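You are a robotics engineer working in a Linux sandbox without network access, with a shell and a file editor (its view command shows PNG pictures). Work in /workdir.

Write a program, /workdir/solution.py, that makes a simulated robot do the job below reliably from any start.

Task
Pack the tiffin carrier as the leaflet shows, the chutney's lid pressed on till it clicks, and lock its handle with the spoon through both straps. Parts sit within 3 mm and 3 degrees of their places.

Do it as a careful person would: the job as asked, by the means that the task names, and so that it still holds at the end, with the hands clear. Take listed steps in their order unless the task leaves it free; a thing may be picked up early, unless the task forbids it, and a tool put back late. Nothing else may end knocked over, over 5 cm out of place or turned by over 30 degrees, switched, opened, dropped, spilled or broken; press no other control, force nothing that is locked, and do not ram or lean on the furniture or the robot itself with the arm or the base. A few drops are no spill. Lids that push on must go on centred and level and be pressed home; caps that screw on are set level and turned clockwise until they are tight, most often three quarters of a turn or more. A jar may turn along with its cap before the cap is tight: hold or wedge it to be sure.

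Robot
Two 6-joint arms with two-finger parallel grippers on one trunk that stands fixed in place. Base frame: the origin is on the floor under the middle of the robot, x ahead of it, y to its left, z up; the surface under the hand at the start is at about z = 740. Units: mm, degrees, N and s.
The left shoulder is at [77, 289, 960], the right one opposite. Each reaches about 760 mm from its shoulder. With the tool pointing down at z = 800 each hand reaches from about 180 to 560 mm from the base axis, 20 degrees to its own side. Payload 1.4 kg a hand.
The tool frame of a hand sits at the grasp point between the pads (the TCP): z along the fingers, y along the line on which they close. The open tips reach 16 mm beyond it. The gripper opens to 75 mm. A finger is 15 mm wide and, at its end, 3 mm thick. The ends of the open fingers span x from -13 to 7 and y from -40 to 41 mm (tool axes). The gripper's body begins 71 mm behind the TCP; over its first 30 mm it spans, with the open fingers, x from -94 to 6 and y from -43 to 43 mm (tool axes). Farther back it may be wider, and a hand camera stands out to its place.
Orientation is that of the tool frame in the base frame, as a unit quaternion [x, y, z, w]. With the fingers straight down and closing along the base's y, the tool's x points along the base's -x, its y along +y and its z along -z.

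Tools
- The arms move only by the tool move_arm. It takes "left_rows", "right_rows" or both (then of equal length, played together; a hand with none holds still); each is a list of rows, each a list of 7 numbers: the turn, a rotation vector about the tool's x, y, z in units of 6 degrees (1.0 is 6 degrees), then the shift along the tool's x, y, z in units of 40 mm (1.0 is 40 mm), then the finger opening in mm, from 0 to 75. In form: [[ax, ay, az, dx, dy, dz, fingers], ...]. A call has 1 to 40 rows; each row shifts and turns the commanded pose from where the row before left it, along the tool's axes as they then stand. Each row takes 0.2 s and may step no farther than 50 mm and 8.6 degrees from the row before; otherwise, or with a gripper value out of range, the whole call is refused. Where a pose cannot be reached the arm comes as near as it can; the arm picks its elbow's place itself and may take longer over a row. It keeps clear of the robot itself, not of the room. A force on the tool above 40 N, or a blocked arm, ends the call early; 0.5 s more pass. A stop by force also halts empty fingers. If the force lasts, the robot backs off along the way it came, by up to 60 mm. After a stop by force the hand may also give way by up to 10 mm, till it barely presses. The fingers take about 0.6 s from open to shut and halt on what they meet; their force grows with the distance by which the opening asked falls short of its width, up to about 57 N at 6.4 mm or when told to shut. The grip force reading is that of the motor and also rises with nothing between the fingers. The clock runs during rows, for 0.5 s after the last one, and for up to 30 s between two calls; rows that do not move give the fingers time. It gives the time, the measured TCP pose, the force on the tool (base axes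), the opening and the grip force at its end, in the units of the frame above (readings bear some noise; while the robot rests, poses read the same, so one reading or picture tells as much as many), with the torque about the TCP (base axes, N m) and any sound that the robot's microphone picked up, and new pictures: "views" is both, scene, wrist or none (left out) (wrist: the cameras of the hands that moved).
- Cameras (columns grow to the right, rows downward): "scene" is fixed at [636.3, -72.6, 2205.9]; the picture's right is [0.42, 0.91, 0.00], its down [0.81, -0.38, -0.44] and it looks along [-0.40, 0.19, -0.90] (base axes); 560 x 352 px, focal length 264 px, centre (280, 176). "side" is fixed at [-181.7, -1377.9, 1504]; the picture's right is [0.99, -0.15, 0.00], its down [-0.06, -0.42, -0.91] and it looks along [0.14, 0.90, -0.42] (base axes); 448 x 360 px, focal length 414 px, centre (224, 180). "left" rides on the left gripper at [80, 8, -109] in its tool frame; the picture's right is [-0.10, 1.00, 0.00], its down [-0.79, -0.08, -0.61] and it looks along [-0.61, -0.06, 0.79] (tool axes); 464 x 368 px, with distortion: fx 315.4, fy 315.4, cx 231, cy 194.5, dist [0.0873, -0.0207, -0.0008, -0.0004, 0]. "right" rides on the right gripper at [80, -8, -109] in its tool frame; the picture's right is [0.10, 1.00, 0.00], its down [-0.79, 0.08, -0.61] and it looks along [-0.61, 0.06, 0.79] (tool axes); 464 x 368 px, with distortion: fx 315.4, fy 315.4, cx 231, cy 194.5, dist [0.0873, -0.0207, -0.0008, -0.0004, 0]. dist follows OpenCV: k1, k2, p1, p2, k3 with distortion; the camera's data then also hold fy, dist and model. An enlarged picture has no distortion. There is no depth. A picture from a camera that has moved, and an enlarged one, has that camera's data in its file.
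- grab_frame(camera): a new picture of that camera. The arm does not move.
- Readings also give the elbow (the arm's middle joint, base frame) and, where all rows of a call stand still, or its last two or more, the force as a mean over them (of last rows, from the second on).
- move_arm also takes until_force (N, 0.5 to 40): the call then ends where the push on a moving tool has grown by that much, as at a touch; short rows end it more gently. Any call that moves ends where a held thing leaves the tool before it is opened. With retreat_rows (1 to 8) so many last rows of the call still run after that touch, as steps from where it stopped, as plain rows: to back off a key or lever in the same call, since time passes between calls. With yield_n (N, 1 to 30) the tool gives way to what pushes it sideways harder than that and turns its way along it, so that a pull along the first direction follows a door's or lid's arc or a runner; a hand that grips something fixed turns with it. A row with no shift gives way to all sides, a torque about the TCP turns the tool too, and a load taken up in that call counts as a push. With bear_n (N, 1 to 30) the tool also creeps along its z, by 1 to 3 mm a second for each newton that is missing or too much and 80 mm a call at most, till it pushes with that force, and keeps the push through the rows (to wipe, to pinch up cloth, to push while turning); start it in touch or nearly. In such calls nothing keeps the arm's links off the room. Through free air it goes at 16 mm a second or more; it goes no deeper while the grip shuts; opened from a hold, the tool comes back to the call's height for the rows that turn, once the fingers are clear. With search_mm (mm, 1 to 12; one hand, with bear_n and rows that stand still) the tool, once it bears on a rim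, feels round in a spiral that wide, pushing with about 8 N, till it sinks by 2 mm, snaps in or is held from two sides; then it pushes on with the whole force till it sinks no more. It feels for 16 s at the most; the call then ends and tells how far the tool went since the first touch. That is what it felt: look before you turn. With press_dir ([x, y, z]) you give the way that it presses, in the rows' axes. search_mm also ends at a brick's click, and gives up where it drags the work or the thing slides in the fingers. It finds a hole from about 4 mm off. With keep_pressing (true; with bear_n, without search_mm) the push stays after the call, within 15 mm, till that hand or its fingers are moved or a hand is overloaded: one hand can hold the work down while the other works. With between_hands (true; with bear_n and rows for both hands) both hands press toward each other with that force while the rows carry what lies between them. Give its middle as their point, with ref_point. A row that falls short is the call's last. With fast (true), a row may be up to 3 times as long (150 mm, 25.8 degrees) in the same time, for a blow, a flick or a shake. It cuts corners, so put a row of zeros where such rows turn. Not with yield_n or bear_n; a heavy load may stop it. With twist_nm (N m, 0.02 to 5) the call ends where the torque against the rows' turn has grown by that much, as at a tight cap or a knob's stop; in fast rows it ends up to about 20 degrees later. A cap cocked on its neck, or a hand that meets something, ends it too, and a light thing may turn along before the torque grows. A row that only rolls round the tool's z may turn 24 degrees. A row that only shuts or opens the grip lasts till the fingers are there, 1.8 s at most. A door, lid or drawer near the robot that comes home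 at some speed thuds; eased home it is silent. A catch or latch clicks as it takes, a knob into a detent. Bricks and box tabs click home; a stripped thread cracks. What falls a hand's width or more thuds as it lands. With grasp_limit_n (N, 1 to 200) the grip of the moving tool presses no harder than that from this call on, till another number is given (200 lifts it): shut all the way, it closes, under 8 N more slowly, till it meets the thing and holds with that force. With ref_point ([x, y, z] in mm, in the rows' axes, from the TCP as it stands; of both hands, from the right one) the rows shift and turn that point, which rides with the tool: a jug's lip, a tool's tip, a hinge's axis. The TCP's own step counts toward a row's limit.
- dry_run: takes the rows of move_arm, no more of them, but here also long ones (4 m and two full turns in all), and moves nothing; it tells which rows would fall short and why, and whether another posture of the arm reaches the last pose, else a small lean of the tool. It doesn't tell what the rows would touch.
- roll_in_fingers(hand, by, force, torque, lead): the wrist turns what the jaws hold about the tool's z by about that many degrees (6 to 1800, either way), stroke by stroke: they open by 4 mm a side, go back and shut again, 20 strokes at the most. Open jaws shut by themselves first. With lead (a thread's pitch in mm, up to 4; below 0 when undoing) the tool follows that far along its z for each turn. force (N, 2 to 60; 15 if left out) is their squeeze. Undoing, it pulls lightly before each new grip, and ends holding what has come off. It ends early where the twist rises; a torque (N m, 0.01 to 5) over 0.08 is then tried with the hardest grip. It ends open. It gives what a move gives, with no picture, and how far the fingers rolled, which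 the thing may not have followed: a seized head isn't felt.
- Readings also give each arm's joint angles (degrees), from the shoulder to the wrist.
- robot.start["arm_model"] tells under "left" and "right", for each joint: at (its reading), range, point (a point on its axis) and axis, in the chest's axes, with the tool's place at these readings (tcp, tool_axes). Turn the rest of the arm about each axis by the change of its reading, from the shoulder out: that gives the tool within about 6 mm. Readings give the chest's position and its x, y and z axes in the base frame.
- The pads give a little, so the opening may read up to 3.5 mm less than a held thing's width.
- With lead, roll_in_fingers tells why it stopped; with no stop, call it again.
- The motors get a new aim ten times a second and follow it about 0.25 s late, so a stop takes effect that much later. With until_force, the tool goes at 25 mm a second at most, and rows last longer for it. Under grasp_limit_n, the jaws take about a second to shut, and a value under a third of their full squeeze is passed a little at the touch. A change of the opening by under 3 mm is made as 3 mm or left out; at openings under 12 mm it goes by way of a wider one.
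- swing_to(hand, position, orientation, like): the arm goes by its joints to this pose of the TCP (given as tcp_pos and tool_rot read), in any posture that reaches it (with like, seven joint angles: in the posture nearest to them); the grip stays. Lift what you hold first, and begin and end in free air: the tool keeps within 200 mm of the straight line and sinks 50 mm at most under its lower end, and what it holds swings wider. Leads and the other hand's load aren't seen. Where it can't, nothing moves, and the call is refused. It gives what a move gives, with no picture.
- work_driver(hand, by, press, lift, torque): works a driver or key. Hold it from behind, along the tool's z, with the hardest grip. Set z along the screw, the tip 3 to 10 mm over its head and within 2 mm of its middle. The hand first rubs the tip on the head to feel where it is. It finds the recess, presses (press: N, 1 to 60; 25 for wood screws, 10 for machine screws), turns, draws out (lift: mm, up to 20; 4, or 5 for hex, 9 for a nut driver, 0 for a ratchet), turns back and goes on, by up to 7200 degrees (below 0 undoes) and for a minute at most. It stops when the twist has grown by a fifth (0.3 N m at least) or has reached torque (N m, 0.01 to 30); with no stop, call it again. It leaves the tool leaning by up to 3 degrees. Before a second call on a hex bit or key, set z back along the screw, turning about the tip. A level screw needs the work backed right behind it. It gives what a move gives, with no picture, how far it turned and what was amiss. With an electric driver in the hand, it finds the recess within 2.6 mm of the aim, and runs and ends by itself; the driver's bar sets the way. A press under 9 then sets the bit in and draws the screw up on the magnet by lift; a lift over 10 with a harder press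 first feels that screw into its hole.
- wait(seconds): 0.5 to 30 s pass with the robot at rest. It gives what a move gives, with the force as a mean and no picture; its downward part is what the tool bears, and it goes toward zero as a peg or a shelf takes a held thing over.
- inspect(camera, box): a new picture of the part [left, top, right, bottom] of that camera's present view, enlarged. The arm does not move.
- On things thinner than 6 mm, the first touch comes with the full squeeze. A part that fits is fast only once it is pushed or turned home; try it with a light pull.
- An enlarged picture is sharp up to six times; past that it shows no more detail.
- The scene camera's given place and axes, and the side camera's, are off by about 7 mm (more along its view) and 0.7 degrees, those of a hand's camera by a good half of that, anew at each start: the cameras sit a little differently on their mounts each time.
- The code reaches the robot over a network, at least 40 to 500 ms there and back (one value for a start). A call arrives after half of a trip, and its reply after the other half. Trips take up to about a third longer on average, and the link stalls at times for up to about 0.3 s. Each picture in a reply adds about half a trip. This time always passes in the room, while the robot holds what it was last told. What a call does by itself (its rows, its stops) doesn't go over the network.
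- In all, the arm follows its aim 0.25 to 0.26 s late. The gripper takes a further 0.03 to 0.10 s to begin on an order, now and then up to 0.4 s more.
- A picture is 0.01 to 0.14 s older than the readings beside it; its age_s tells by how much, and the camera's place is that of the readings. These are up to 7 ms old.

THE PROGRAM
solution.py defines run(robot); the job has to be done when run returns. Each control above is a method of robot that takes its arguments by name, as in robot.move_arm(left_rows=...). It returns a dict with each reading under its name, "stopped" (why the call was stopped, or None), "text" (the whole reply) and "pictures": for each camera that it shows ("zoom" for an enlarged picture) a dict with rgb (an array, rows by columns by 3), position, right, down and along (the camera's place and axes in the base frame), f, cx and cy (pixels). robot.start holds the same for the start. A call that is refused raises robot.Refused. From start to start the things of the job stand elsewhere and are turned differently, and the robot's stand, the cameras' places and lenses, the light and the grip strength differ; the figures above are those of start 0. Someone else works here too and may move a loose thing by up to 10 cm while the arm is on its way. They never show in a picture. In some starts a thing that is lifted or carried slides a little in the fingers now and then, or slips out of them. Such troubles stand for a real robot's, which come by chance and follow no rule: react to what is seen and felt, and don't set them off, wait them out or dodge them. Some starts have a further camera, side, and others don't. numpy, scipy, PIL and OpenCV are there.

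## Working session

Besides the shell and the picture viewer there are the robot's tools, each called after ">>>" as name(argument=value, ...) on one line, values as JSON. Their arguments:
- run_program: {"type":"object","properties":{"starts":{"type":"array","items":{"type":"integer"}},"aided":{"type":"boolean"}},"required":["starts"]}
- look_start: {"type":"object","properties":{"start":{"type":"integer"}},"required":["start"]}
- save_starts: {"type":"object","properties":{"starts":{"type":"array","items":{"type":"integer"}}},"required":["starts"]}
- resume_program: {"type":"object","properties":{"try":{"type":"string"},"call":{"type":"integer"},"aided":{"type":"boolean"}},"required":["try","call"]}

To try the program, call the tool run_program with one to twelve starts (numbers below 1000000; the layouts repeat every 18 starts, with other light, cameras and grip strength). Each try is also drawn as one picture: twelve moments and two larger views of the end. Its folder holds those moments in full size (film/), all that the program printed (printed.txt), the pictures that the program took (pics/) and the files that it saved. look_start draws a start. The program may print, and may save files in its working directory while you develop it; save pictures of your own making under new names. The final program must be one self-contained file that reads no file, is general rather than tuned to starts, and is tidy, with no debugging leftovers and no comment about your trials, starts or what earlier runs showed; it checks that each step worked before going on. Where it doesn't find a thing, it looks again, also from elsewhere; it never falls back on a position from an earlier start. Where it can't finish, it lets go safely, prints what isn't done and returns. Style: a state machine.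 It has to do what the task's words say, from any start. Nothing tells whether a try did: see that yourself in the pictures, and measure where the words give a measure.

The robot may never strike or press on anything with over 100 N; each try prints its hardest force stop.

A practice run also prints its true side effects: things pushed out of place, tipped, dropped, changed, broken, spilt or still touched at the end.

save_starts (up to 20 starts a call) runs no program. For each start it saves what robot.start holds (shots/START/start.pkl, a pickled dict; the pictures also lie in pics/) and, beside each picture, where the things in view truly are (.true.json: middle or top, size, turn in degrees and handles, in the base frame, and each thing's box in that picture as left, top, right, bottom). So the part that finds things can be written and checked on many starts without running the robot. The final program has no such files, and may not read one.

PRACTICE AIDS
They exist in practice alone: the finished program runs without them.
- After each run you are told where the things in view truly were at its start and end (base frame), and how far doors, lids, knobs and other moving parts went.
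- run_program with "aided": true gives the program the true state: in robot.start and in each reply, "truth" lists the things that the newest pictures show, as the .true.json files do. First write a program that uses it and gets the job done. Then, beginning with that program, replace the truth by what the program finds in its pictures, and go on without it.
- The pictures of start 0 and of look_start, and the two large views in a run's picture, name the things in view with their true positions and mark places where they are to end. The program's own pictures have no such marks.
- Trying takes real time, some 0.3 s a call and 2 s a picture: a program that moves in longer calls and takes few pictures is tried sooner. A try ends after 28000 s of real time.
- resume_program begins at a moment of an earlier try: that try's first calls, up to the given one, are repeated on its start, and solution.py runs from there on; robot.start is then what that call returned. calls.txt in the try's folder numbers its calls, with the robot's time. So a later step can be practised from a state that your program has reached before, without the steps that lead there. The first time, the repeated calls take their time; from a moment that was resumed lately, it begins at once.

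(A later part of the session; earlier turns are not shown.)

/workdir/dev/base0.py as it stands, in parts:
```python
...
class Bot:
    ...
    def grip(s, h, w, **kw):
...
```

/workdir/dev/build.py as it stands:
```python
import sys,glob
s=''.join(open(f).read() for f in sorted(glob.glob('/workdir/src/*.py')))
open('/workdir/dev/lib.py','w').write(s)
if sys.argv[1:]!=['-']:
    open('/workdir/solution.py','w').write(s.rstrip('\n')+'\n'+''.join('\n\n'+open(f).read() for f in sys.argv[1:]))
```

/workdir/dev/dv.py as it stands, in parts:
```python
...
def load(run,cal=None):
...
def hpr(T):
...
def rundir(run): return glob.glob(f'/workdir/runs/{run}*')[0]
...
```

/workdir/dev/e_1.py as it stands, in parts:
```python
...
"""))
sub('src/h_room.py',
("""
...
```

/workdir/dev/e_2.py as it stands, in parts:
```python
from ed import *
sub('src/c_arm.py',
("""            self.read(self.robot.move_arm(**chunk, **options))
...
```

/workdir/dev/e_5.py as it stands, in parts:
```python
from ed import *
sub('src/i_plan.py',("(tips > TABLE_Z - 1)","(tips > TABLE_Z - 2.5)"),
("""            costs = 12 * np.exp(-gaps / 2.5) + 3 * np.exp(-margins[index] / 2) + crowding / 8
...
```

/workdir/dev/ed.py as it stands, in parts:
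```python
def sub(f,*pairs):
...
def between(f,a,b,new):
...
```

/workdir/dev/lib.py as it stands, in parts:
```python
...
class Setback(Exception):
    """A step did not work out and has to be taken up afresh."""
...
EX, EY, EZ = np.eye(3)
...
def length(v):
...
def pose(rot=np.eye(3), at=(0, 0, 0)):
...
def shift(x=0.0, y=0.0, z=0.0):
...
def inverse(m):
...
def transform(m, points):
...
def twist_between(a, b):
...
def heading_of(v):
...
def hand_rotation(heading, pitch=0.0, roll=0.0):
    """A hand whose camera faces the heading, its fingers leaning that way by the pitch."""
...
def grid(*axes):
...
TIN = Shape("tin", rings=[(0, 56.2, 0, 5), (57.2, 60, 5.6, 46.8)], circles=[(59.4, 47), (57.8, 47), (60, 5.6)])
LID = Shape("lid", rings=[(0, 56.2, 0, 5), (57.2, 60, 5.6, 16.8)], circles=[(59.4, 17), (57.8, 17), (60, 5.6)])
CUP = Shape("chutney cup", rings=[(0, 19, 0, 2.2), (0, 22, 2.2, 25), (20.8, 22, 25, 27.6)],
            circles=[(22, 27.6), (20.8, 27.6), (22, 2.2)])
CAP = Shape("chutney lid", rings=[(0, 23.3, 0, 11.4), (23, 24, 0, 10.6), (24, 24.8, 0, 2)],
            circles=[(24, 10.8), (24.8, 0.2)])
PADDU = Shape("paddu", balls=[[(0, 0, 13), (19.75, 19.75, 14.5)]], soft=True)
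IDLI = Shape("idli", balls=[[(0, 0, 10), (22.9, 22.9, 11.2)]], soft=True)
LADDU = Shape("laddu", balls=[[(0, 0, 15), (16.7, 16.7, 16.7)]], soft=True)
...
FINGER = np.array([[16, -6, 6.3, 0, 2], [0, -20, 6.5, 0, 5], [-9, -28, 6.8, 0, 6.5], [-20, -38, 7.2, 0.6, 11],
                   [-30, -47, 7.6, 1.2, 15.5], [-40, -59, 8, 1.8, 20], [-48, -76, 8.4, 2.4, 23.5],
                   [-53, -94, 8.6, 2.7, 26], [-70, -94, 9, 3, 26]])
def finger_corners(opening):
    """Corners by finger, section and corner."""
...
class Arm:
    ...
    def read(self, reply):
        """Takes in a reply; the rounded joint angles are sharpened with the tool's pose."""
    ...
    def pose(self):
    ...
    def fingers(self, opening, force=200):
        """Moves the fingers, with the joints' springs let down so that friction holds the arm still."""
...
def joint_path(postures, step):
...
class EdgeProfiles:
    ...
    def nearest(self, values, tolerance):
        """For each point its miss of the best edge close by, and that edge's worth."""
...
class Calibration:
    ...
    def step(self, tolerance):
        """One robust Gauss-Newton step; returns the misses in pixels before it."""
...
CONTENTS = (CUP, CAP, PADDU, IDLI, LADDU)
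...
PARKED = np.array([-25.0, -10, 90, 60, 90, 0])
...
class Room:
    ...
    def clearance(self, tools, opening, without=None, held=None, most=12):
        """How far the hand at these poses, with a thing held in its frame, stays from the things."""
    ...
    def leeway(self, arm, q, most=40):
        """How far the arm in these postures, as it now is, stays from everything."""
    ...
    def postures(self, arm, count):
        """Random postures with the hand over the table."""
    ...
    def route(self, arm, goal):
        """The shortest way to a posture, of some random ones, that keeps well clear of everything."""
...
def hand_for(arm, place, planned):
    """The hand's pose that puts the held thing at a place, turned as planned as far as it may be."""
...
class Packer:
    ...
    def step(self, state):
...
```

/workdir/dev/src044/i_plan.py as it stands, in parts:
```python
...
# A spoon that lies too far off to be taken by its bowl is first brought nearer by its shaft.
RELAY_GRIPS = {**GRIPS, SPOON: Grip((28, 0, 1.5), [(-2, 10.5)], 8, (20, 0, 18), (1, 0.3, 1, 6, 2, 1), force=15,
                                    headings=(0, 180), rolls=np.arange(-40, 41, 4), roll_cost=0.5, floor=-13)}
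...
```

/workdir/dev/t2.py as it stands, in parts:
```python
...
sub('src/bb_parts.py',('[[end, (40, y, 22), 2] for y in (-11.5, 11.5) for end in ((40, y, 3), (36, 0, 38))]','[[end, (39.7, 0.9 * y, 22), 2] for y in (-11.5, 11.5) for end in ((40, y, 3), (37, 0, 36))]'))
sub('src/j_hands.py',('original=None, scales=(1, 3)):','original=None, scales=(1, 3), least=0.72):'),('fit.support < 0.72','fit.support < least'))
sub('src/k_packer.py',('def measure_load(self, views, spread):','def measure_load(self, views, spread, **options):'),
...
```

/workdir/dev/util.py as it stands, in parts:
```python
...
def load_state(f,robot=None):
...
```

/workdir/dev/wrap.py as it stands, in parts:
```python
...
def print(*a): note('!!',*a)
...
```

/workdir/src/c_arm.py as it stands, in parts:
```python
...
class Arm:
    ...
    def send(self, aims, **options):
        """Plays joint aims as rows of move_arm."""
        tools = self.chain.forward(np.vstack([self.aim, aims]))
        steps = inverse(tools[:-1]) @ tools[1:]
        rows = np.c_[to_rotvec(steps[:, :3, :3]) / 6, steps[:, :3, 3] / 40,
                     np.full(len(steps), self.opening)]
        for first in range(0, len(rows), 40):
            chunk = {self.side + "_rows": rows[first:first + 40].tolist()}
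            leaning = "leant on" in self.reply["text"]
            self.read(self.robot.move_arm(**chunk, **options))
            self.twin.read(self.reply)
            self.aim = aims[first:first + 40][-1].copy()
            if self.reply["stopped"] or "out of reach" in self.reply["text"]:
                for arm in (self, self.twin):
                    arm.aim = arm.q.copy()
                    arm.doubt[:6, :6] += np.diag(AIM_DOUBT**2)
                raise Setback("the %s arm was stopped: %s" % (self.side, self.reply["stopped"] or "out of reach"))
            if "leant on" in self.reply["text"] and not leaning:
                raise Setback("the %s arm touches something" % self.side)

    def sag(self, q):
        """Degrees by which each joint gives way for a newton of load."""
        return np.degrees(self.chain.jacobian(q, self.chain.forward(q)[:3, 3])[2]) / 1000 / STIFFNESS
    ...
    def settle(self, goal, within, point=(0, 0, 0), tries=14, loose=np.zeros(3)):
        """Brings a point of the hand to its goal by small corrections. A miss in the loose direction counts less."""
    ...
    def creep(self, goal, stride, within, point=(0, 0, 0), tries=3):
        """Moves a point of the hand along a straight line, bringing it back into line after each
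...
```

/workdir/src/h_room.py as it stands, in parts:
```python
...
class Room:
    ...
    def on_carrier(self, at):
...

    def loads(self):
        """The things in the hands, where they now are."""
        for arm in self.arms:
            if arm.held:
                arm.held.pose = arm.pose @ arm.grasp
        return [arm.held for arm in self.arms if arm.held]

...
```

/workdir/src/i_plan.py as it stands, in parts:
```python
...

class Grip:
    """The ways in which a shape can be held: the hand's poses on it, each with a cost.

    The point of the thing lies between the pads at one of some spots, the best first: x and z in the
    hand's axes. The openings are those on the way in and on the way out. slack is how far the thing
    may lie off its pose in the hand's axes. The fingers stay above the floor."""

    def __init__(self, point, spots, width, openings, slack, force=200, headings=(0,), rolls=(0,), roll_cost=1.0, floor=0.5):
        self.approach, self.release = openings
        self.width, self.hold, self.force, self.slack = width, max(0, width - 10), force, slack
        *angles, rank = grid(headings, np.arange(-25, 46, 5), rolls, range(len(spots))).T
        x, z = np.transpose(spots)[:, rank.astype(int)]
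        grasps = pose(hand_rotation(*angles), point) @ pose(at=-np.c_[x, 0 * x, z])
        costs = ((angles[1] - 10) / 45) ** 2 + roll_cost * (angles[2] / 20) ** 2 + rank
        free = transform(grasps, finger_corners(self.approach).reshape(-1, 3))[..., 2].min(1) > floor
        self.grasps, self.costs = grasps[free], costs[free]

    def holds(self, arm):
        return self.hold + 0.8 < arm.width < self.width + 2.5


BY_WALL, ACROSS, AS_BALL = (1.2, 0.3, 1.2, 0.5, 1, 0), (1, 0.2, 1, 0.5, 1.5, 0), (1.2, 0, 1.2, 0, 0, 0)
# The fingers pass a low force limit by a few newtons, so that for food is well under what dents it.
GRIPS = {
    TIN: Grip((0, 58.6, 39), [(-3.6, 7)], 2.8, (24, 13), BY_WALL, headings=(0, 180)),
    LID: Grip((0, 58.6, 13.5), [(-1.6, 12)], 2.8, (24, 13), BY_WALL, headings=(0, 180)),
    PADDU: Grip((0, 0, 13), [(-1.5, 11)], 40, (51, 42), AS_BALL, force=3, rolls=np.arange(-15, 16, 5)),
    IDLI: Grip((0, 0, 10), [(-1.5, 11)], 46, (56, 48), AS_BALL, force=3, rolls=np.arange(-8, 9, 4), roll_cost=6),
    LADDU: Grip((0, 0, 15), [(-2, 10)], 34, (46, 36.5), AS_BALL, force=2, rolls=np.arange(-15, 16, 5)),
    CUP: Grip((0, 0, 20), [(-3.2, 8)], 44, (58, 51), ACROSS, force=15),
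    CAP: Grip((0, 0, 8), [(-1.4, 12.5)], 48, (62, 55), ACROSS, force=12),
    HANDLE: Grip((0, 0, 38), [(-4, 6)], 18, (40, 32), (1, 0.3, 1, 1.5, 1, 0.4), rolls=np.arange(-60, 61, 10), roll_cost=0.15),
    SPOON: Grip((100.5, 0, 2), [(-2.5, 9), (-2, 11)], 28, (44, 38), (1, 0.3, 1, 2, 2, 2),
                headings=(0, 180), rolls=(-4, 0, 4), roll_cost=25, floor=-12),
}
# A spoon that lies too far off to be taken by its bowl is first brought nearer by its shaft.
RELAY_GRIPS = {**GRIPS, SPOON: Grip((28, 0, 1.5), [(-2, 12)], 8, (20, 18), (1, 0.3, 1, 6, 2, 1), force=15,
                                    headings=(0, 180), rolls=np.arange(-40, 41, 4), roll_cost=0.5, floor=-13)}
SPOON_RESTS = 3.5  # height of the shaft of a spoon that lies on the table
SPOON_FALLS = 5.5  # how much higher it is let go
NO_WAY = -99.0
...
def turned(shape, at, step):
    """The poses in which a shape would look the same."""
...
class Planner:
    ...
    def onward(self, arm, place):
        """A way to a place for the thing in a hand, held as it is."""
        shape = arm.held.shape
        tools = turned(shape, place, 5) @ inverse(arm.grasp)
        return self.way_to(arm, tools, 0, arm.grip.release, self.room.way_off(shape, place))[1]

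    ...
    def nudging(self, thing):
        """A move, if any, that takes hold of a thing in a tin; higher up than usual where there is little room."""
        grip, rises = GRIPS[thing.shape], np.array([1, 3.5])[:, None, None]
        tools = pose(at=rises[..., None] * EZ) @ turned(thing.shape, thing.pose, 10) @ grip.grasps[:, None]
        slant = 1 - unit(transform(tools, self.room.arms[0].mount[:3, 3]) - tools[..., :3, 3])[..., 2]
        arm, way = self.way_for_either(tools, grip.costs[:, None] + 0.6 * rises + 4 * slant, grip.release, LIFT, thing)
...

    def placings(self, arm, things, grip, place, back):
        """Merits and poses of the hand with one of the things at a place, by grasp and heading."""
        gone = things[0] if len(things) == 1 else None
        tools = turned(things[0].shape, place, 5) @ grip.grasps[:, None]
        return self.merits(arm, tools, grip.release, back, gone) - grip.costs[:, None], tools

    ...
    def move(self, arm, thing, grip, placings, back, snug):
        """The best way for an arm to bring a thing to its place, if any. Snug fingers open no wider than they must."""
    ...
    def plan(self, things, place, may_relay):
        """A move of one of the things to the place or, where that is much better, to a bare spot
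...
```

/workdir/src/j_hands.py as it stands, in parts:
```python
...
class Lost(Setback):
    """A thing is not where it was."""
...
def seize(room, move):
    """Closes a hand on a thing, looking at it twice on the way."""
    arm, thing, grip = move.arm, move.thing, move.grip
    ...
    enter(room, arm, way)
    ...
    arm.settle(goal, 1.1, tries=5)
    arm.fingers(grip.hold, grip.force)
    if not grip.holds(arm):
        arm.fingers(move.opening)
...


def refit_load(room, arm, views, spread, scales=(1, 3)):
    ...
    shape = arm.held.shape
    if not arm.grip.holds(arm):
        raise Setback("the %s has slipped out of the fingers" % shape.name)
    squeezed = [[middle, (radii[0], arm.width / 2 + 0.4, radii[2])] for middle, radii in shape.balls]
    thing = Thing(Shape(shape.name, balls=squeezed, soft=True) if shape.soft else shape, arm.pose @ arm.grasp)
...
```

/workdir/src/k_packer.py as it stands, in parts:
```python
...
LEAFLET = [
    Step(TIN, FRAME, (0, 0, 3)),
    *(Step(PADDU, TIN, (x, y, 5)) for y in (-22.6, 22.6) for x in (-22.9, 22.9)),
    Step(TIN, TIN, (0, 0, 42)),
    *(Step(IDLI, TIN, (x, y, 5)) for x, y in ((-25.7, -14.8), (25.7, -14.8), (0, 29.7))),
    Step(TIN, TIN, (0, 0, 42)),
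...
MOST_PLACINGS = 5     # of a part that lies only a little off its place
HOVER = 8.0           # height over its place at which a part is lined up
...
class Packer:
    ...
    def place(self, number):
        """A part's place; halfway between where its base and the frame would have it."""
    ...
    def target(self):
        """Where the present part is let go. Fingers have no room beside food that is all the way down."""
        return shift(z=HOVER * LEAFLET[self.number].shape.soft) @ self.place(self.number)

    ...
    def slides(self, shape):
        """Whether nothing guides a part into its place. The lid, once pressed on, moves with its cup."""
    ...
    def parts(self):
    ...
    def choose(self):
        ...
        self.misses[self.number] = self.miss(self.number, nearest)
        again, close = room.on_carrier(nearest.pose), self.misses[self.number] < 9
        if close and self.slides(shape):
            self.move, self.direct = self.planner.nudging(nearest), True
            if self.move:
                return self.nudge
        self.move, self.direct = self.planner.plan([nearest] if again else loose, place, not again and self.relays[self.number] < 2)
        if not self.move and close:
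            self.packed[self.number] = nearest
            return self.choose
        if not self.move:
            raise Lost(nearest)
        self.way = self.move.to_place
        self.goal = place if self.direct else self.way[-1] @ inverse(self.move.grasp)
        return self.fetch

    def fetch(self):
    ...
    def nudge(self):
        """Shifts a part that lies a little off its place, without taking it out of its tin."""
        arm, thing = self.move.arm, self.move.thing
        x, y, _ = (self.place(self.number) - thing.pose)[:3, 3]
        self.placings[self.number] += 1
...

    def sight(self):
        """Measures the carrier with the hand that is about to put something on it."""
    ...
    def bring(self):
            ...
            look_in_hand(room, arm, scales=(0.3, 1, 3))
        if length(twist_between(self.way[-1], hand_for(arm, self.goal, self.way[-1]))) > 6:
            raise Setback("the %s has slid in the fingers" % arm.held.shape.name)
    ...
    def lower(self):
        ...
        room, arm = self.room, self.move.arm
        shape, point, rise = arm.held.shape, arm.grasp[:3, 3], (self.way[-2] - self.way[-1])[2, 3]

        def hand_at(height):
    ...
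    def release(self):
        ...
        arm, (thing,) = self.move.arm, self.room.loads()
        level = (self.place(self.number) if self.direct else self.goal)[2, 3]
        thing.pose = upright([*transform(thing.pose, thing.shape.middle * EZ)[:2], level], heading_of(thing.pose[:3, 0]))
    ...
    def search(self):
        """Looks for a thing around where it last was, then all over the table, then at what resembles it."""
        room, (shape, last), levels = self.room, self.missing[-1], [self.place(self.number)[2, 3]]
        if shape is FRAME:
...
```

View /workdir/dev/m1.png

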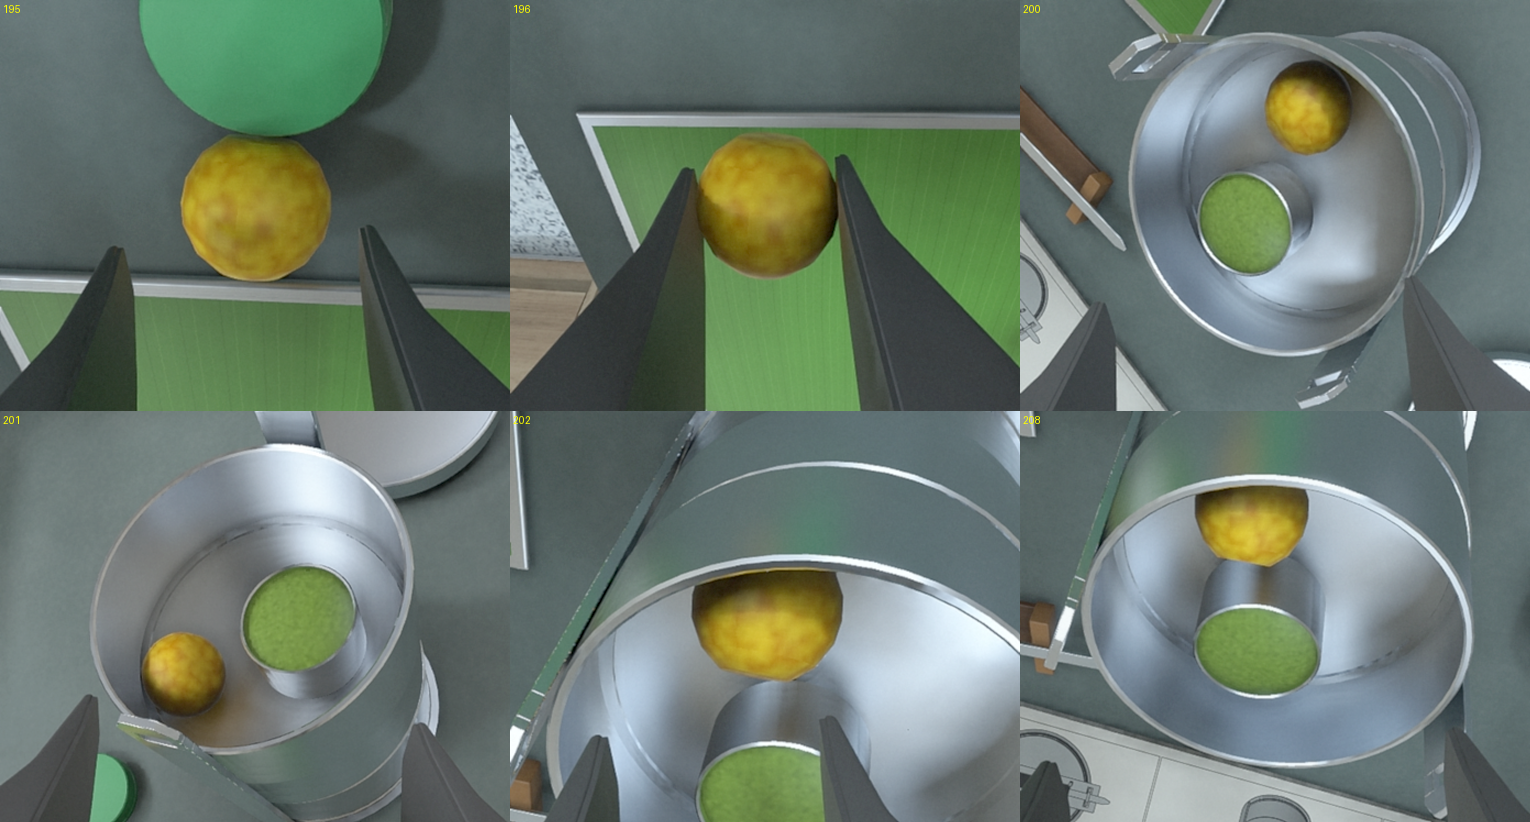

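```bash
cd /workdir; cp -r src dev/src045; cat > /tmp/e1.py <<'E'
import sys; sys.path.insert(0,'/workdir/dev')
from ed import *
between('src/i_plan.py','class Grip:','    CUP: Grip(','''class Grip:
    """The ways in which a shape can be held: the hand's poses on it, each with a cost.

    The point of the thing lies between the pads at one of some spots, the best first: x and z in the
    hand's axes. The openings are those on the way in, while holding and on the way out. slack is how far
    the thing may lie off its pose in the hand's axes. The fingers stay above the floor."""

    def __init__(self, point, spots, width, openings, slack, force=200, headings=(0,), rolls=(0,), roll_cost=1.0, floor=0.5):
        self.approach, self.hold, self.release = openings
        self.width, self.force, self.slack = width, force, slack
        angles, (x, z) = grid(headings, np.arange(-25, 46, 5), rolls), np.transpose(spots)
        grasps = pose(hand_rotation(*angles.T), point)[:, None] @ pose(at=-np.c_[x, 0 * x, z])
        free = transform(grasps, finger_corners(self.approach).reshape(-1, 3))[..., 2].min(-1) > floor
        i, rank = np.nonzero(free & (np.cumsum(free, axis=1) == 1))
        self.grasps = grasps[i, rank]
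        self.costs = ((angles[i, 1] - 10) / 45) ** 2 + roll_cost * (angles[i, 2] / 20) ** 2 + rank

    def close(self, arm):
        arm.fingers(self.hold, self.force)

    def holds(self, arm):
        return self.hold + 0.8 < arm.width < self.width + 2.5


class SoftGrip(Grip):
    """Food is squeezed by a set amount and in short steps, since the fingers pass both a low force limit
    and the end of a long step. It is held as deep as the floor lets it, so that it may slide a little."""

    def __init__(self, shape, deepest, openings, rolls, roll_cost):
        spots = [((z - 16) / 3.3, z) for z in np.linspace(deepest, 11, 4)]
        super().__init__(shape.middle, spots, 2 * shape.radius, openings, AS_BALL, 20, rolls=rolls, roll_cost=roll_cost)

    def close(self, arm):
        for opening in np.linspace(arm.opening, self.hold, int((arm.opening - self.hold) / 3.05) + 1)[1:]:
            arm.fingers(opening, self.force)

    def holds(self, arm):
        return arm.reply[arm.side + "_finger_force"] > 0.6 and arm.width < self.width


BY_WALL, ACROSS, AS_BALL = (1.2, 0.3, 1.2, 0.5, 1, 0), (1, 0.2, 1, 0.5, 1.5, 0), (1.2, 0, 1.2, 0, 0, 0)
GRIPS = {
    TIN: Grip((0, 58.6, 39), [(-3.6, 7)], 2.8, (24, 0, 13), BY_WALL, headings=(0, 180)),
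    LID: Grip((0, 58.6, 13.5), [(-1.6, 12)], 2.8, (24, 0, 13), BY_WALL, headings=(0, 180)),
    PADDU: SoftGrip(PADDU, 6.5, (51, 33.3, 42.5), np.arange(-15, 16, 5), roll_cost=1),
    IDLI: SoftGrip(IDLI, 7.5, (56, 42, 48.2), np.arange(-8, 9, 4), roll_cost=6),
    LADDU: SoftGrip(LADDU, 5.5, (46, 30.8, 37), np.arange(-10, 11, 5), roll_cost=16),
''')
sub('src/i_plan.py',
('44, (58, 51), ACROSS','44, (58, 34, 51), ACROSS'),('48, (62, 55)','48, (62, 38, 55)'),('18, (40, 32)','18, (40, 8, 32)'),
('28, (44, 38)','28, (44, 18, 38)'),('8, (20, 18)','8, (20, 0, 18)'),
('''        tools = turned(shape, place, 5) @ inverse(arm.grasp)
''','''        tools = self.room.letting_go(shape, place, turned(shape, place, 5) @ inverse(arm.grasp))
'''),
('''        gone = things[0] if len(things) == 1 else None
        tools = turned(things[0].shape, place, 5) @ grip.grasps[:, None]
''','''        shape, gone = things[0].shape, things[0] if len(things) == 1 else None
        tools = self.room.letting_go(shape, place, turned(shape, place, 5) @ grip.grasps[:, None])
'''))
sub('src/h_room.py',('''    def loads(self):''','''    def letting_go(self, shape, place, tools):
        """Where a hand opens that has a thing at its place in these poses. Fingers have no room beside food
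        that is all the way down in a tin, so they open with their tips just above where its middle will be."""
        falls = transform(place, shape.middle)[2] + 3 - transform(tools, FINGER[0, 0] * EZ)[..., 2:]
        return pose(at=np.maximum(falls, 2) * EZ) @ tools if shape.soft and self.on_carrier(place) else tools

    def loads(self):'''))
E
python3 /tmp/e1.py; grep -n "target()\|HOVER" src/*.py | cut -c1-170; sed -n 1,40p dev/t37.py; grep -n "def load_state" -A14 dev/dv.py
```

```text
src/k_packer.py:29:HOVER = 8.0           # height over its place at which a part is lined up
src/k_packer.py:61:        return shift(z=HOVER * LEAFLET[self.number].shape.soft) @ self.place(self.number)
src/k_packer.py:182:        place, loose = self.target(), [thing for thing in room.things if thing.shape is shape and thing not in self.parts()]
src/k_packer.py:229:            room.travel(arm, room.sighting(arm, self.target() @ inverse(self.goal) @ self.way[0], points))
src/k_packer.py:234:        change, self.goal = self.target() @ inverse(self.goal), self.target()
src/k_packer.py:282:            return shift(z=height) @ hand_for(arm, self.target() if self.direct else self.goal, self.way[-1])
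src/k_packer.py:284:        hover, into_tin = HOVER + 6 * (shape is CAP), self.direct and shape in CONTENTS
src/k_packer.py:286:            heights = np.arange(2 - HOVER, 1)
src/k_packer.py:328:            goal = self.target() @ shift(tip_x - SPOON_TIP[0], 0, height) @ inverse(arm.grasp)
src/k_packer.py:337:                tip = transform(inverse(self.target()) @ arm.pose @ arm.grasp, SPOON_TIP)
src/k_packer.py:343:            points = transform(self.target(), grid(face + np.arange(-10, 31, 8), [-13, 0, 13], [7]))
src/k_packer.py:356:        arm.settle(shift(z=1) @ self.target() @ inverse(arm.grasp), 0.7, tries=6)
src/k_packer.py:435:            self.goal = self.target()
from dv import *
for r in sys.argv[1:]:
    fs=sorted(glob.glob(rundir(r)+'/state*choose*'))
    for f in fs:
        p,_=load_state(f)
        if 15 in p.packed: break
    for a in p.arms: a.q=PARKED.copy()
    p.number=16;sp=[t for t in p.room.things if t.shape is SPOON];t0=time.time()
    m,d=p.planner.plan(sp,p.target(),True)
    print(r,sp[0].pose[:3,3],d,m and (m.arm.side,hpr(m.to_thing[-1]),hpr(m.to_place[-1]),m.to_place[-1][:3,3],m.merit),time.time()-t0)
    if m and not d:
        sp[0].pose=m.to_place[-1]@inverse(m.grasp);sp[0].pose[2,3]=743.3;m,d=p.planner.plan(sp,p.target(),True)
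        print('   ',sp[0].pose[:3,3],heading_of(sp[0].pose[:3,0]),d,m and (m.arm.side,hpr(m.to_thing[-1]),hpr(m.to_place[-1]),m.to_thing[-1][:3,3],m.merit))
```

```bash
cd /workdir; cat > /tmp/e2.py <<'E'
import sys; sys.path.insert(0,'/workdir/dev')
from ed import *
between('src/i_plan.py','        angles, (x, z) = grid(headings','    def close(self, arm):\n        arm.fingers(self.hold','''        *angles, rank = grid(headings, np.arange(-25, 46, 5), rolls, range(len(spots))).T
        x, z = np.transpose(spots)[:, rank.astype(int)]
        grasps = pose(hand_rotation(*angles), point) @ pose(at=-np.c_[x, 0 * x, z])
        costs = ((angles[1] - 10) / 45) ** 2 + roll_cost * (angles[2] / 20) ** 2 + rank
        free = transform(grasps, finger_corners(self.approach).reshape(-1, 3))[..., 2].min(1) > floor
        self.grasps, self.costs = grasps[free], costs[free]

''')
sub('src/k_packer.py',
('''        """Where the present part is let go. Fingers have no room beside food that is all the way down."""
        return shift(z=HOVER * LEAFLET[self.number].shape.soft) @ self.place(self.number)''','''        return self.place(self.number)'''),
('''        if length(twist_between(self.way[-1], hand_for(arm, self.goal, self.way[-1]))) > 6:''',
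'''        needed = room.letting_go(arm.held.shape, self.goal, hand_for(arm, self.goal, self.way[-1]))
        if length(twist_between(self.way[-1], needed)) > 6:'''),
('''        shape, point, rise = arm.held.shape, arm.grasp[:3, 3], (self.way[-2] - self.way[-1])[2, 3]
''','''        shape, point = arm.held.shape, arm.grasp[:3, 3]
'''),
('''        hover, into_tin = HOVER + 6 * (shape is CAP), self.direct and shape in CONTENTS
''','''        rise, fall = (self.way[-2:] - hand_at(0))[:, 2, 3]
        hover, into_tin = HOVER + 6 * (shape is CAP), self.direct and shape in CONTENTS
'''),
('heights = np.arange(2 - HOVER, 1)','heights = np.linspace(2, fall, 9)'),
("x, y, _ = (self.place(self.number) - thing.pose)","x, y, _ = (self.target() - thing.pose)"),
("level = (self.place(self.number) if self.direct","level = (self.target() if self.direct"),
("[self.place(self.number)[2, 3]]","[self.target()[2, 3]]"))
E
python3 /tmp/e2.py; python3 dev/build.py -; cd dev; cat > t40.py <<'E'
from dv import *
import re
for r in sys.argv[1:]:
    tr=open(rundir(r)+'/trace.txt').read().split('\n');last=None
    for l in tr:
        if '-- choose' in l: last=int(l.split()[0])
        if re.search('MOVE \d+ (paddu|idli|laddu)',l):
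            p,_=load_state(rundir(r)+'/state%04d_choose.pkl'%last)
            for a in p.arms: a.q=PARKED.copy()
            p.number=int(l.split()[3]);sh=LEAFLET[p.number].shape
            loose=[t for t in p.room.things if t.shape is sh and t not in p.parts()]
            if not loose: continue
            t0=time.time();m,d=p.planner.plan(loose,p.target(),True)
            tip=lambda m:(sh.middle-transform(m.grasp,16*EZ))[2]
            print(r[-2:],' '.join(l.split()[3:]),'->',m and (m.arm.side[0],hpr(m.to_thing[-1]),hpr(m.to_place[-1]),'m%.1f deep %.1f gap %.1f'%(m.merit,tip(m),p.room.clearance(m.to_place[-1][None],m.grip.release,m.thing)[0])),'' if d else 'RELAY','%.0fs'%(time.time()-t0),flush=True)
E
export OMP_NUM_THREADS=1 OPENBLAS_NUM_THREADS=1; (timeout 550 python3 t40.py 045_start47 > /tmp/a.txt 2>&1 & timeout 550 python3 t40.py 045_start33 045_start50 > /tmp/b.txt 2>&1; wait); cat /tmp/a.txt /tmp/b.txt | tr -d "'()" | cut -c1-150
```

```text
/workdir/dev/t40.py:7: SyntaxWarning: invalid escape sequence \d
  if re.searchMOVE \d+ paddu|idli|laddu,l:
47 2 paddu l 40,5,-10 2,5,-10 m-2.9 -> l, [40, 5, -10], [2, 5, -10], m-5.6 deep 6.5 gap 3.3  3s
47 1 paddu r -50,25,-10 122,25,-10 m-4.7 -> r, [0, 5, 10], [-38, 5, 10], m-8.7 deep 6.5 gap 1.7  3s
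47 1 paddu r 30,25,-10 122,25,-10 m-4.7 -> r, [40, 5, 10], [-38, 5, 10], m-8.7 deep 6.5 gap 1.7  3s
47 1 paddu r 100,25,-10 122,25,-10 m-4.7 -> r, [40, 5, 10], [-38, 5, 10], m-8.7 deep 6.5 gap 1.7  3s
47 1 paddu r 20,0,15 -28,0,15 m-6.4 -> r, [40, 5, 10], [-38, 5, 10], m-8.7 deep 6.5 gap 1.7  3s
47 4 paddu r 95,10,0 55,10,0 m-0.2 RELAY -> l, [-85, 45, -5], [-38, 45, -5], m-9.5 deep 4.6 gap 2.2  2s
47 4 paddu r -10,10,0 55,10,0 m-0.2 RELAY -> l, [-80, 45, -5], [-38, 45, -5], m-9.7 deep 4.6 gap 2.2  2s
47 4 paddu l 15,25,-10 -48,25,-10 m-2.1 -> l, [5, 20, -10], [-43, 20, -10], m-8.5 deep 5.1 gap 2.4  2s
47 3 paddu r 30,25,10 17,25,10 m-4.5 -> r, [30, 20, 10], [12, 20, 10], m-10.0 deep 5.1 gap 1.7  1s
47 7 idli l -30,35,0 -98,35,0 m-11.2 -> l, [-30, 35, 0], [-98, 35, 0], m-14.8 deep 5.0 gap 0.1  1s
47 6 idli r -80,10,0 55,10,0 m-0.2 RELAY -> r, [-90, 0, 0], [155, 0, 0], m-0.2 deep 8.5 gap 12.0 RELAY 3s
47 6 idli l -95,10,0 -88,10,0 m-10.9 -> l, [-95, 10, 0], [-88, 10, 0], m-13.3 deep 7.6 gap 0.1  1s
47 8 idli r -10,40,0 -18,40,0 m-0.9 -> r, [-10, 40, 0], [-18, 40, 0], m-4.0 deep 4.8 gap 8.5  0s
47 12 laddu l -90,10,-10 12,10,-10 m-2.1 -> l, [-90, 15, -5], [17, 15, -5], m-5.5 deep 9.0 gap 3.3  3s
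47 11 laddu r 10,40,-5 107,40,-5 m-2.1 -> r, [-20, 45, 0], [102, 45, 0], m-4.6 deep 8.0 gap 3.9  2s
/workdir/dev/t40.py:7: SyntaxWarning: invalid escape sequence \d
  if re.searchMOVE \d+ paddu|idli|laddu,l:
33 2 paddu l -20,-15,-5 13,-15,-5 m-1.9 -> l, [-20, -15, -5], [18, -15, -5], m-3.4 deep 7.1 gap 4.5  6s
33 1 paddu r 70,25,-10 128,25,-10 m-5.2 -> l, [-70, -10, 0], [-47, -10, 0], m-7.9 deep 7.5 gap 1.5  4s
33 1 paddu r -60,25,-10 128,25,-10 m-5.2 -> l, [10, -10, 0], [-47, -10, 0], m-7.9 deep 7.5 gap 1.5  4s
33 4 paddu l -40,25,-10 -42,25,-10 m-2.7 -> l, [-40, 20, -10], [-42, 20, -10], m-8.5 deep 5.1 gap 2.1  4s
33 3 paddu l -100,25,10 23,25,10 m-5.2 -> l, [-110, 20, 10], [18, 20, 10], m-9.3 deep 5.1 gap 1.8  3s
33 7 idli l 30,-15,-4 23,-15,-4 m-4.0 -> l, [30, -15, -4], [23, -15, -4], m-6.2 deep 5.5 gap 3.1  2s
33 6 idli l -140,-10,-4 -52,-10,-4 m-4.4 -> l, [-140, -10, -4], [-52, -10, -4], m-7.2 deep 5.7 gap 2.4  2s
33 8 idli l -60,40,0 -12,40,0 m-0.9 -> l, [-60, 35, 0], [-12, 35, 0], m-4.0 deep 5.0 gap 7.7  1s
33 12 laddu l 60,0,-5 23,0,-5 m-1.2 -> l, [70, -10, 0], [23, -10, 0], m-2.0 deep 9.8 gap 5.1  5s
33 11 laddu r 20,40,-5 113,40,-5 m-1.9 -> r, [10, 45, 0], [113, 45, 0], m-3.7 deep 8.0 gap 5.8  4s
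50 4 paddu r 0,0,10 41,0,10 m-2.5 -> r, [30, 0, 10], [41, 0, 10], m-5.1 deep 6.4 gap 3.7  7s
50 2 paddu r 40,25,10 96,25,10 m-2.7 -> r, [10, 20, 10], [91, 20, 10], m-8.1 deep 5.1 gap 2.3  9s
50 3 paddu r 60,0,-10 66,0,-10 m-6.1 -> r, [60, 0, -10], [66, 0, -10], m-8.7 deep 6.4 gap 1.6  5s
50 1 paddu r -70,25,-10 26,25,-10 m-3.4 -> r, [-30, 0, -5], [90, 0, -5], m-0.3 deep 9.5 gap 12.0 RELAY 9s
```

```bash
cd /workdir; sed -i 's/transform(place, shape.middle)\[2\] + 3 -/transform(place, shape.middle)[2] + 6 -/' src/h_room.py; sed -i 's/(51, 33.3, 42.5)/(51, 33.3, 42)/; s/SoftGrip(LADDU, 5.5/SoftGrip(LADDU, 7/' src/i_plan.py;  python3 dev/build.py -; cd dev; sed -i "s/re.search('MOVE/re.search(r'MOVE/" t40.py
export OMP_NUM_THREADS=1 OPENBLAS_NUM_THREADS=1; (timeout 550 python3 t40.py 045_start47 > /tmp/a.txt 2>&1 & timeout 550 python3 t40.py 045_start33 045_start50 > /tmp/b.txt 2>&1; wait); cat /tmp/a.txt /tmp/b.txt | tr -d "'()" | sed 's/ [lr] [-0-9,]* [-0-9,]* / /' | uniq -f3 | cut -c1-150
cat > t41.py <<'E'
from dv import *
p,_=load_state(rundir('045_start48')+'/state0697_choose.pkl')
for a in p.arms: a.q=PARKED.copy()
print(p.room.frame.pose[:3,3],heading_of(p.room.frame.pose[:3,0]),[ (n,p.place(n)[:3,3]) for n in (6,7,8)],list(p.packed))
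t=[t for t in p.room.things if t.shape is IDLI and t not in p.parts() and p.room.on_carrier(t.pose)][0]
m=p.planner.nudging(t);print(t.pose[:3,3],m and (m.arm.side,hpr(m.to_thing[-1]),p.room.clearance(m.to_thing[-1][None],48,t)))
for p.number in (6,8):
    m,d=p.planner.plan([t],p.target(),True);print(m and (m.arm.side,hpr(m.to_thing[-1]),m.merit),d)
E
python3 t41.py
```

```text
47 2 paddu m-2.9 -> l, [40, 5, -10], [2, 5, -10], m-5.1 deep 6.5 gap 3.7  4s
47 1 paddu m-4.7 -> r, [-30, 0, 10], [-38, 0, 10], m-7.1 deep 6.4 gap 3.2  3s
47 1 paddu m-4.7 -> r, [30, 0, 10], [-38, 0, 10], m-7.1 deep 6.4 gap 3.2  3s
47 1 paddu m-6.4 -> r, [30, 0, 10], [-38, 0, 10], m-7.2 deep 6.4 gap 3.2  3s
47 4 paddu m-0.2 RELAY -> l, [-85, 45, -5], [-38, 45, -5], m-9.1 deep 4.6 gap 2.4  46s
47 4 paddu m-0.2 RELAY -> r, [-10, 10, 0], [50, 10, 0], m-0.2 deep 9.9 gap 12.0 RELAY 7s
47 4 paddu m-2.1 -> l, [5, 20, -10], [-43, 20, -10], m-7.0 deep 5.1 gap 3.5  2s
47 3 paddu m-4.5 -> r, [30, 20, 10], [12, 20, 10], m-8.0 deep 5.1 gap 2.8  1s
47 7 idli m-11.2 -> l, [-10, 40, 0], [-98, 40, 0], m-11.5 deep 4.8 gap 1.0  1s
47 6 idli m-0.2 RELAY -> r, [-90, 0, 0], [155, 0, 0], m-0.2 deep 8.5 gap 12.0 RELAY 3s
47 6 idli m-10.9 -> l, [-95, 10, 0], [-88, 10, 0], m-10.2 deep 7.6 gap 0.9  1s
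47 8 idli m-0.9 -> r, [-10, 40, 0], [-18, 40, 0], m-3.8 deep 4.8 gap 9.4  0s
47 12 laddu m-2.1 -> l, [-90, 15, -5], [22, 15, -5], m-3.2 deep 9.4 gap 4.6  5s
47 11 laddu m-2.1 -> r, [-20, 45, 0], [102, 45, 0], m-2.4 deep 8.3 gap 5.8  3s
33 2 paddu m-1.9 -> l, [-20, -15, -5], [18, -15, -5], m-3.1 deep 7.1 gap 5.0  5s
33 1 paddu m-5.2 -> l, [40, -20, 0], [-42, -20, 0], m-5.4 deep 7.9 gap 2.2  5s
33 1 paddu m-5.2 -> l, [40, -20, 0], [-42, -20, 0], m-5.4 deep 7.9 gap 2.2  4s
33 4 paddu m-2.7 -> l, [-40, 20, -10], [-42, 20, -10], m-6.3 deep 5.1 gap 3.5  4s
33 3 paddu m-5.2 -> l, [-110, 20, 10], [18, 20, 10], m-7.3 deep 5.1 gap 2.8  3s
33 7 idli m-4.0 -> l, [40, -15, 0], [23, -15, 0], m-4.4 deep 7.5 gap 2.8  2s
33 6 idli m-4.4 -> l, [-140, -15, 0], [-47, -15, 0], m-4.8 deep 7.5 gap 2.5  2s
33 8 idli m-0.9 -> l, [-60, 40, 0], [-12, 40, 0], m-3.8 deep 4.8 gap 9.8  1s
33 12 laddu m-1.2 -> l, [70, -10, 0], [23, -10, 0], m-1.5 deep 8.4 gap 6.1  5s
33 11 laddu m-1.9 -> r, [10, 45, 0], [108, 45, 0], m-2.3 deep 8.3 gap 5.9  4s
50 4 paddu m-2.5 -> r, [30, 0, 10], [41, 0, 10], m-4.9 deep 6.4 gap 3.9  7s
50 2 paddu m-2.7 -> r, [10, 20, 10], [91, 20, 10], m-6.5 deep 5.1 gap 3.4  9s
50 3 paddu m-6.1 -> r, [40, 5, -10], [81, 5, -10], m-6.1 deep 6.5 gap 2.9  5s
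50 1 paddu m-3.4 -> r, [-80, 15, 0], [60, 15, 0], m-0.2 deep 9.9 gap 12.0 RELAY 13s
[487.87  12.68 741.07] -76.83633822075775 [(6, array([468.18,  33.04, 790.8 ])), (7, array([479.89, -17.01, 790.8 ])), (8, array([517.36,  18.15, 790.8 ]))] [0, 1, 2, 3, 4, 5, 7]
[498.28  41.56 790.75] ('left', [-130, -10, 0], array([-0.61]))
None True
None True
```

```bash
cd /workdir; cat > /tmp/e3.py <<'E'
import sys; sys.path.insert(0,'/workdir/dev')
from ed import *
sub('src/i_plan.py',
("(angles[2] / 20) ** 2 + rank\n","(angles[2] / 20) ** 2 + 0.6 * (z - z.min())\n"),
("at one of some spots, the best first: x and z in the\n    hand's axes.","at one of some spots, the deeper the better: x and z in the\n    hand's axes."),
("self.grasps, self.costs = grasps[free], costs[free]\n","""self.grasps, self.costs, self.depths = grasps[free], costs[free], z.max() - z[free]
"""),
("""np.linspace(deepest, 11, 4)]
        super().__init__(shape.middle, spots, 2 * shape.radius, openings, AS_BALL, 20, rolls=rolls, roll_cost=roll_cost)
""","""np.linspace(deepest, 11, 9)]
        super().__init__(shape.middle, spots, 2 * shape.radius, openings, AS_BALL, 20, (0,), rolls, roll_cost, floor=-0.4)
        kept = np.unique(self.grasps[:, :3, :3], axis=0, return_index=True)[1]
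        self.grasps, self.costs, self.depths = self.grasps[kept], self.costs[kept], self.depths[kept]
"""),
("""        tools = pose(at=rises[..., None] * EZ) @ turned(thing.shape, thing.pose, 10) @ grip.grasps[:, None]
""","""        lifts = pose(at=(rises + grip.depths[:, None])[..., None] * EZ)
        tools = lifts @ turned(thing.shape, thing.pose, 10) @ grip.grasps[:, None]
"""))
between('src/k_packer.py','        again, close = room.on_carrier(nearest.pose)','        self.way = self.move.to_place','''        again, close = room.on_carrier(nearest.pose), self.misses[self.number] < 9
        if self.placings[self.number] > 2 * MOST_PLACINGS:
            return self.give_up
        nudging = again and self.slides(shape) and self.planner.nudging(nearest)
        if not (close and nudging):
            self.move, self.direct = self.planner.plan([nearest] if again else loose, place, not again and self.relays[self.number] < 2)
        if nudging and (close or not self.move):
            self.move, self.direct = nudging, True
            return self.nudge
        if not self.move and close:
            self.packed[self.number] = nearest
            return self.choose
        if not self.move:
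            raise Lost(nearest)
''')
between('src/k_packer.py','        """Shifts a part that lies a little off','    def sight(self)','''        """Shifts a part toward its place, as far as the hand has room, without taking it out of its tin."""
        arm, thing = self.move.arm, self.move.thing
        x, y, _ = (self.target() - thing.pose)[:3, 3]
        self.placings[self.number] += 1
        seize(self.room, self.move)
        point, count = arm.grasp[:3, 3], int(np.hypot(x, y) / 5) + 1
        steps = np.linspace([x / count, y / count, 2], [x, y, 2], count)
        goals = pose(at=thing.pose[:3, 3] + steps - transform(arm.pose, point)) @ arm.pose
        gaps = self.room.clearance(goals, arm.grip.release)
        goal = goals[np.logical_and.accumulate(gaps >= min(gaps[0] - 0.5, 0))][-1]
        if count > 1:
            arm.creep(goal, 10, 1, point)
        arm.settle(goal, 0.5, point, loose=EZ)
        return self.release

''')
sub('src/c_arm.py',('''                raise Setback("the %s arm touches something" % self.side)
''','''                raise Setback("the %s arm touches something" % self.side)
            if self.held and not self.grip.holds(self):
                raise Setback("the %s has slipped out of the fingers" % self.held.shape.name)
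'''))
sub('src/j_hands.py',('''    arm.fingers(grip.hold, grip.force)
''','''    grip.close(arm)
'''),('''    if not arm.grip.holds(arm):
        raise Setback("the %s has slipped out of the fingers" % shape.name)
''',''))
E
python3 /tmp/e3.py; python3 - <<'E'
import pickle,glob,numpy as np
v=[]
for d in glob.glob('/workdir/runs/045*'):
    C=[c for c in pickle.load(open(d+'/calls.pkl','rb')) if 'left_gripper_width' in c[2]]
    f=[o[s+'_finger_force'] for n,k,o in C for s in('left','right') if s+'_rows' in k and k[s+'_rows'][0][6] in (51,56,46,58,62,75)]
    print(d[-2:],np.percentile(f,[50,99,100]),end=' ')
E
awk '$1>=728 && $1<=745' runs/045_start44/trace.txt | cut -c1-140;  awk '$1>=320 && $1<=327' runs/045_start47/trace.txt | cut -c1-140
```

```text
50 [0.  0.2 0.2] 44 [0.1 0.2 0.3] 39 [0.1 0.2 0.3] 33 [0.1 0.2 0.2] 36 [0.1 0.2 0.2] 35 [0.1 0.2 0.5] 23 [0.1 0.2 0.2] 48 [0.1 0.3 1. ] 47 [0.1 0.2 0.2] 46 [0.1 0.2 0.2] 729 F154 tin [155] [455.2 80.4 826.1] d [0.9 -1.5 -1.1 0 0 -0.] sup 0.91 seen 0.47 [0.1 0.2 0.2 0 0 0.]
729 -- bring 127 443
732 F155 laddu [156] [432.9 105.4 892.9] d [-0.1 0.1 0 0 0 0.] sup 0.97 seen 0.56 [0.2 0 0.3 0 0 0.]
732 -- lower 127 443
736 F156 tin [157] [455.5 81.9 826.5] d [0.4 1.6 0.4 0 0 0.] sup 0.91 seen 0.63 [0.2 0.3 0.3 0 0 0.]
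736 F157 tin [158] [456.9 81.2 825.9] d [1.8 0.9 -0.2 0 0 0.] sup 0.90 seen 0.59 [0.3 0.1 0.3 0 0 0.]
736 F158 laddu [157, 158] [432.3 103.6 892.5] d [-0.6 -1.7 -0.4 0 0 0.] sup 0.98 seen 1.41 [0.2 0.1 0.1 0 0 0.]
736 !! Setback: no free way for the left arm
736 -- recover 133 443
737 fingers r (24.0, 2) 31.9 5.8
739 settle r [435.6 99.1 916.] [0.5 0 -1.5 0 0.2 -0.2] F [3.7 2.7 0.]
740 -- sight 136 443
740 !! Setback: no free way for the left arm
740 -- recover 139 443
741 fingers r (24.0, 2) 31.9 5.0
741 -- sight 142 443
741 !! Setback: no free way for the left arm
741 -- recover 145 443
742 fingers r (24.0, 2) 31.9 6.0
742 -- put_aside 148 443
742 -- bring 148 443
744 F159 laddu [159] [379.6 -141.2 800.3] d [-0.1 0.1 0.7 0 0 -0.] sup 0.54 seen 0.58 [0.2 0 0.3 0 0 0.]
744 F160 laddu [159] [379.8 -139.4 798.4] d [0 1.8 -1.1 0 0 -0.] sup 0.56 seen 0.61 [0.4 0 0.6 0 0 0.]
744 F161 laddu [159] [379.6 -135.9 797.8] d [-0.2 5.3 -1.8 0 0 -0.] sup 0.62 seen 0.62 [0.4 0 0.7 0 0 0.]
744 !! Setback: the laddu is not where it was
744 -- recover 148 443
745 fingers r (24.0, 2) 31.9 5.2
320 F46 tin [89] [498.8 9.5 742.7] d [-0.1 1 -0.8 0 0 -0.] sup 0.98 seen 0.59 [0.1 0.3 0.2 0 0 0.]
320 -- bring 79 444
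323 F47 paddu [90] [484.5 39.6 811.3] d [0 0 0.1 0 0 0.] sup 0.93 seen 0.64 [0.2 0 0.3 0 0 0.]
323 -- lower 80 444
327 F48 tin [91] [498.7 7.3 742.7] d [-0.1 -2.2 0 0 0 0.] sup 0.99 seen 0.65 [0.2 0.4 0.4 0 0 0.]
327 F49 tin [92] [499.2 8.3 743.1] d [0.4 -1.2 0.4 0 0 -0.] sup 0.96 seen 0.67 [0.4 0.1 0.4 0 0 0.]
327 F50 paddu [91, 92] [486.5 40.6 810.2] d [1.7 0.6 -1.2 0 0 -0.] sup 0.89 seen 1.45 [0.3 0.1 0.1 0 0 0.]
327 !! Setback: no free way for the left arm
327 -- recover 87 444
```

```bash
cd /workdir; python3 dev/build.py -; cd dev; cat > t42.py <<'E'
from dv import *
for r,f in (('045_start44','state0740_recover'),('045_start47','state0327_recover')):
    p,_=load_state(rundir(r)+'/%s.pkl'%f);room=p.room;a=p.arms[0]
    print(a.q,a.pose[:3,3],hpr(a.pose),a.twin.pose[:3,3],hpr(a.twin.pose),room.leeway(a,np.array([a.q,PARKED])))
    print(room.leeway(a,joint_path([a.q,PARKED],5)).round())
    t0=time.time();q=room.postures(a,3000);q=q[room.leeway(a,q)>30];print(len(q),time.time()-t0)
    n=0
    for v in q[:100]:
        ok=[room.leeway(a,joint_path([e,v],4)).min()>16 for e in (a.q,PARKED)];n+=np.array([*ok,all(ok)])
    print(n,time.time()-t0)
    for i in range(3):
        t0=time.time()
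        try: print(np.round(room.route(a,PARKED)))
        except Setback as e: print(e,time.time()-t0)
E
export OMP_NUM_THREADS=1 OPENBLAS_NUM_THREADS=1; python3 t42.py
```

```text
[ 71.2   13.81 138.3    0.49 162.3  -94.59] [312.72  76.49 956.89] [-164, -73, 23] [435.52  98.73 919.61] [122, 40, -10] [25.01 40.  ]
[ 25.  -1.  -7. -17. -14. -20. -43. -40. -23.  -5.  11.  19.  30.  40.  40.  40.  40.  40.  40.  40.  40.]
296 0.11261272430419922
[ 7 94  3] 1.8878238201141357
no free way for the left arm 2.894158124923706
no free way for the left arm 3.0185060501098633
no free way for the left arm 3.0065720081329346
[ 71.5   34.17 110.83  20.21 156.02 -41.19] [338.81  21.08 889.22] [-133, -50, 52] [486.61  33.93 834.07] [122, 25, -10] [24.05 40.  ]
[ 24.  -8. -18. -22. -29. -32. -26. -26.  -8.  18.  39.  40.  40.  40.  40.  40.  40.  40.  40.  40.  40.]
320 0.11324715614318848
[  1 100   1] 1.8174142837524414
no free way for the left arm 2.7967517375946045
no free way for the left arm 2.880401611328125
no free way for the left arm 2.8061187267303467
```

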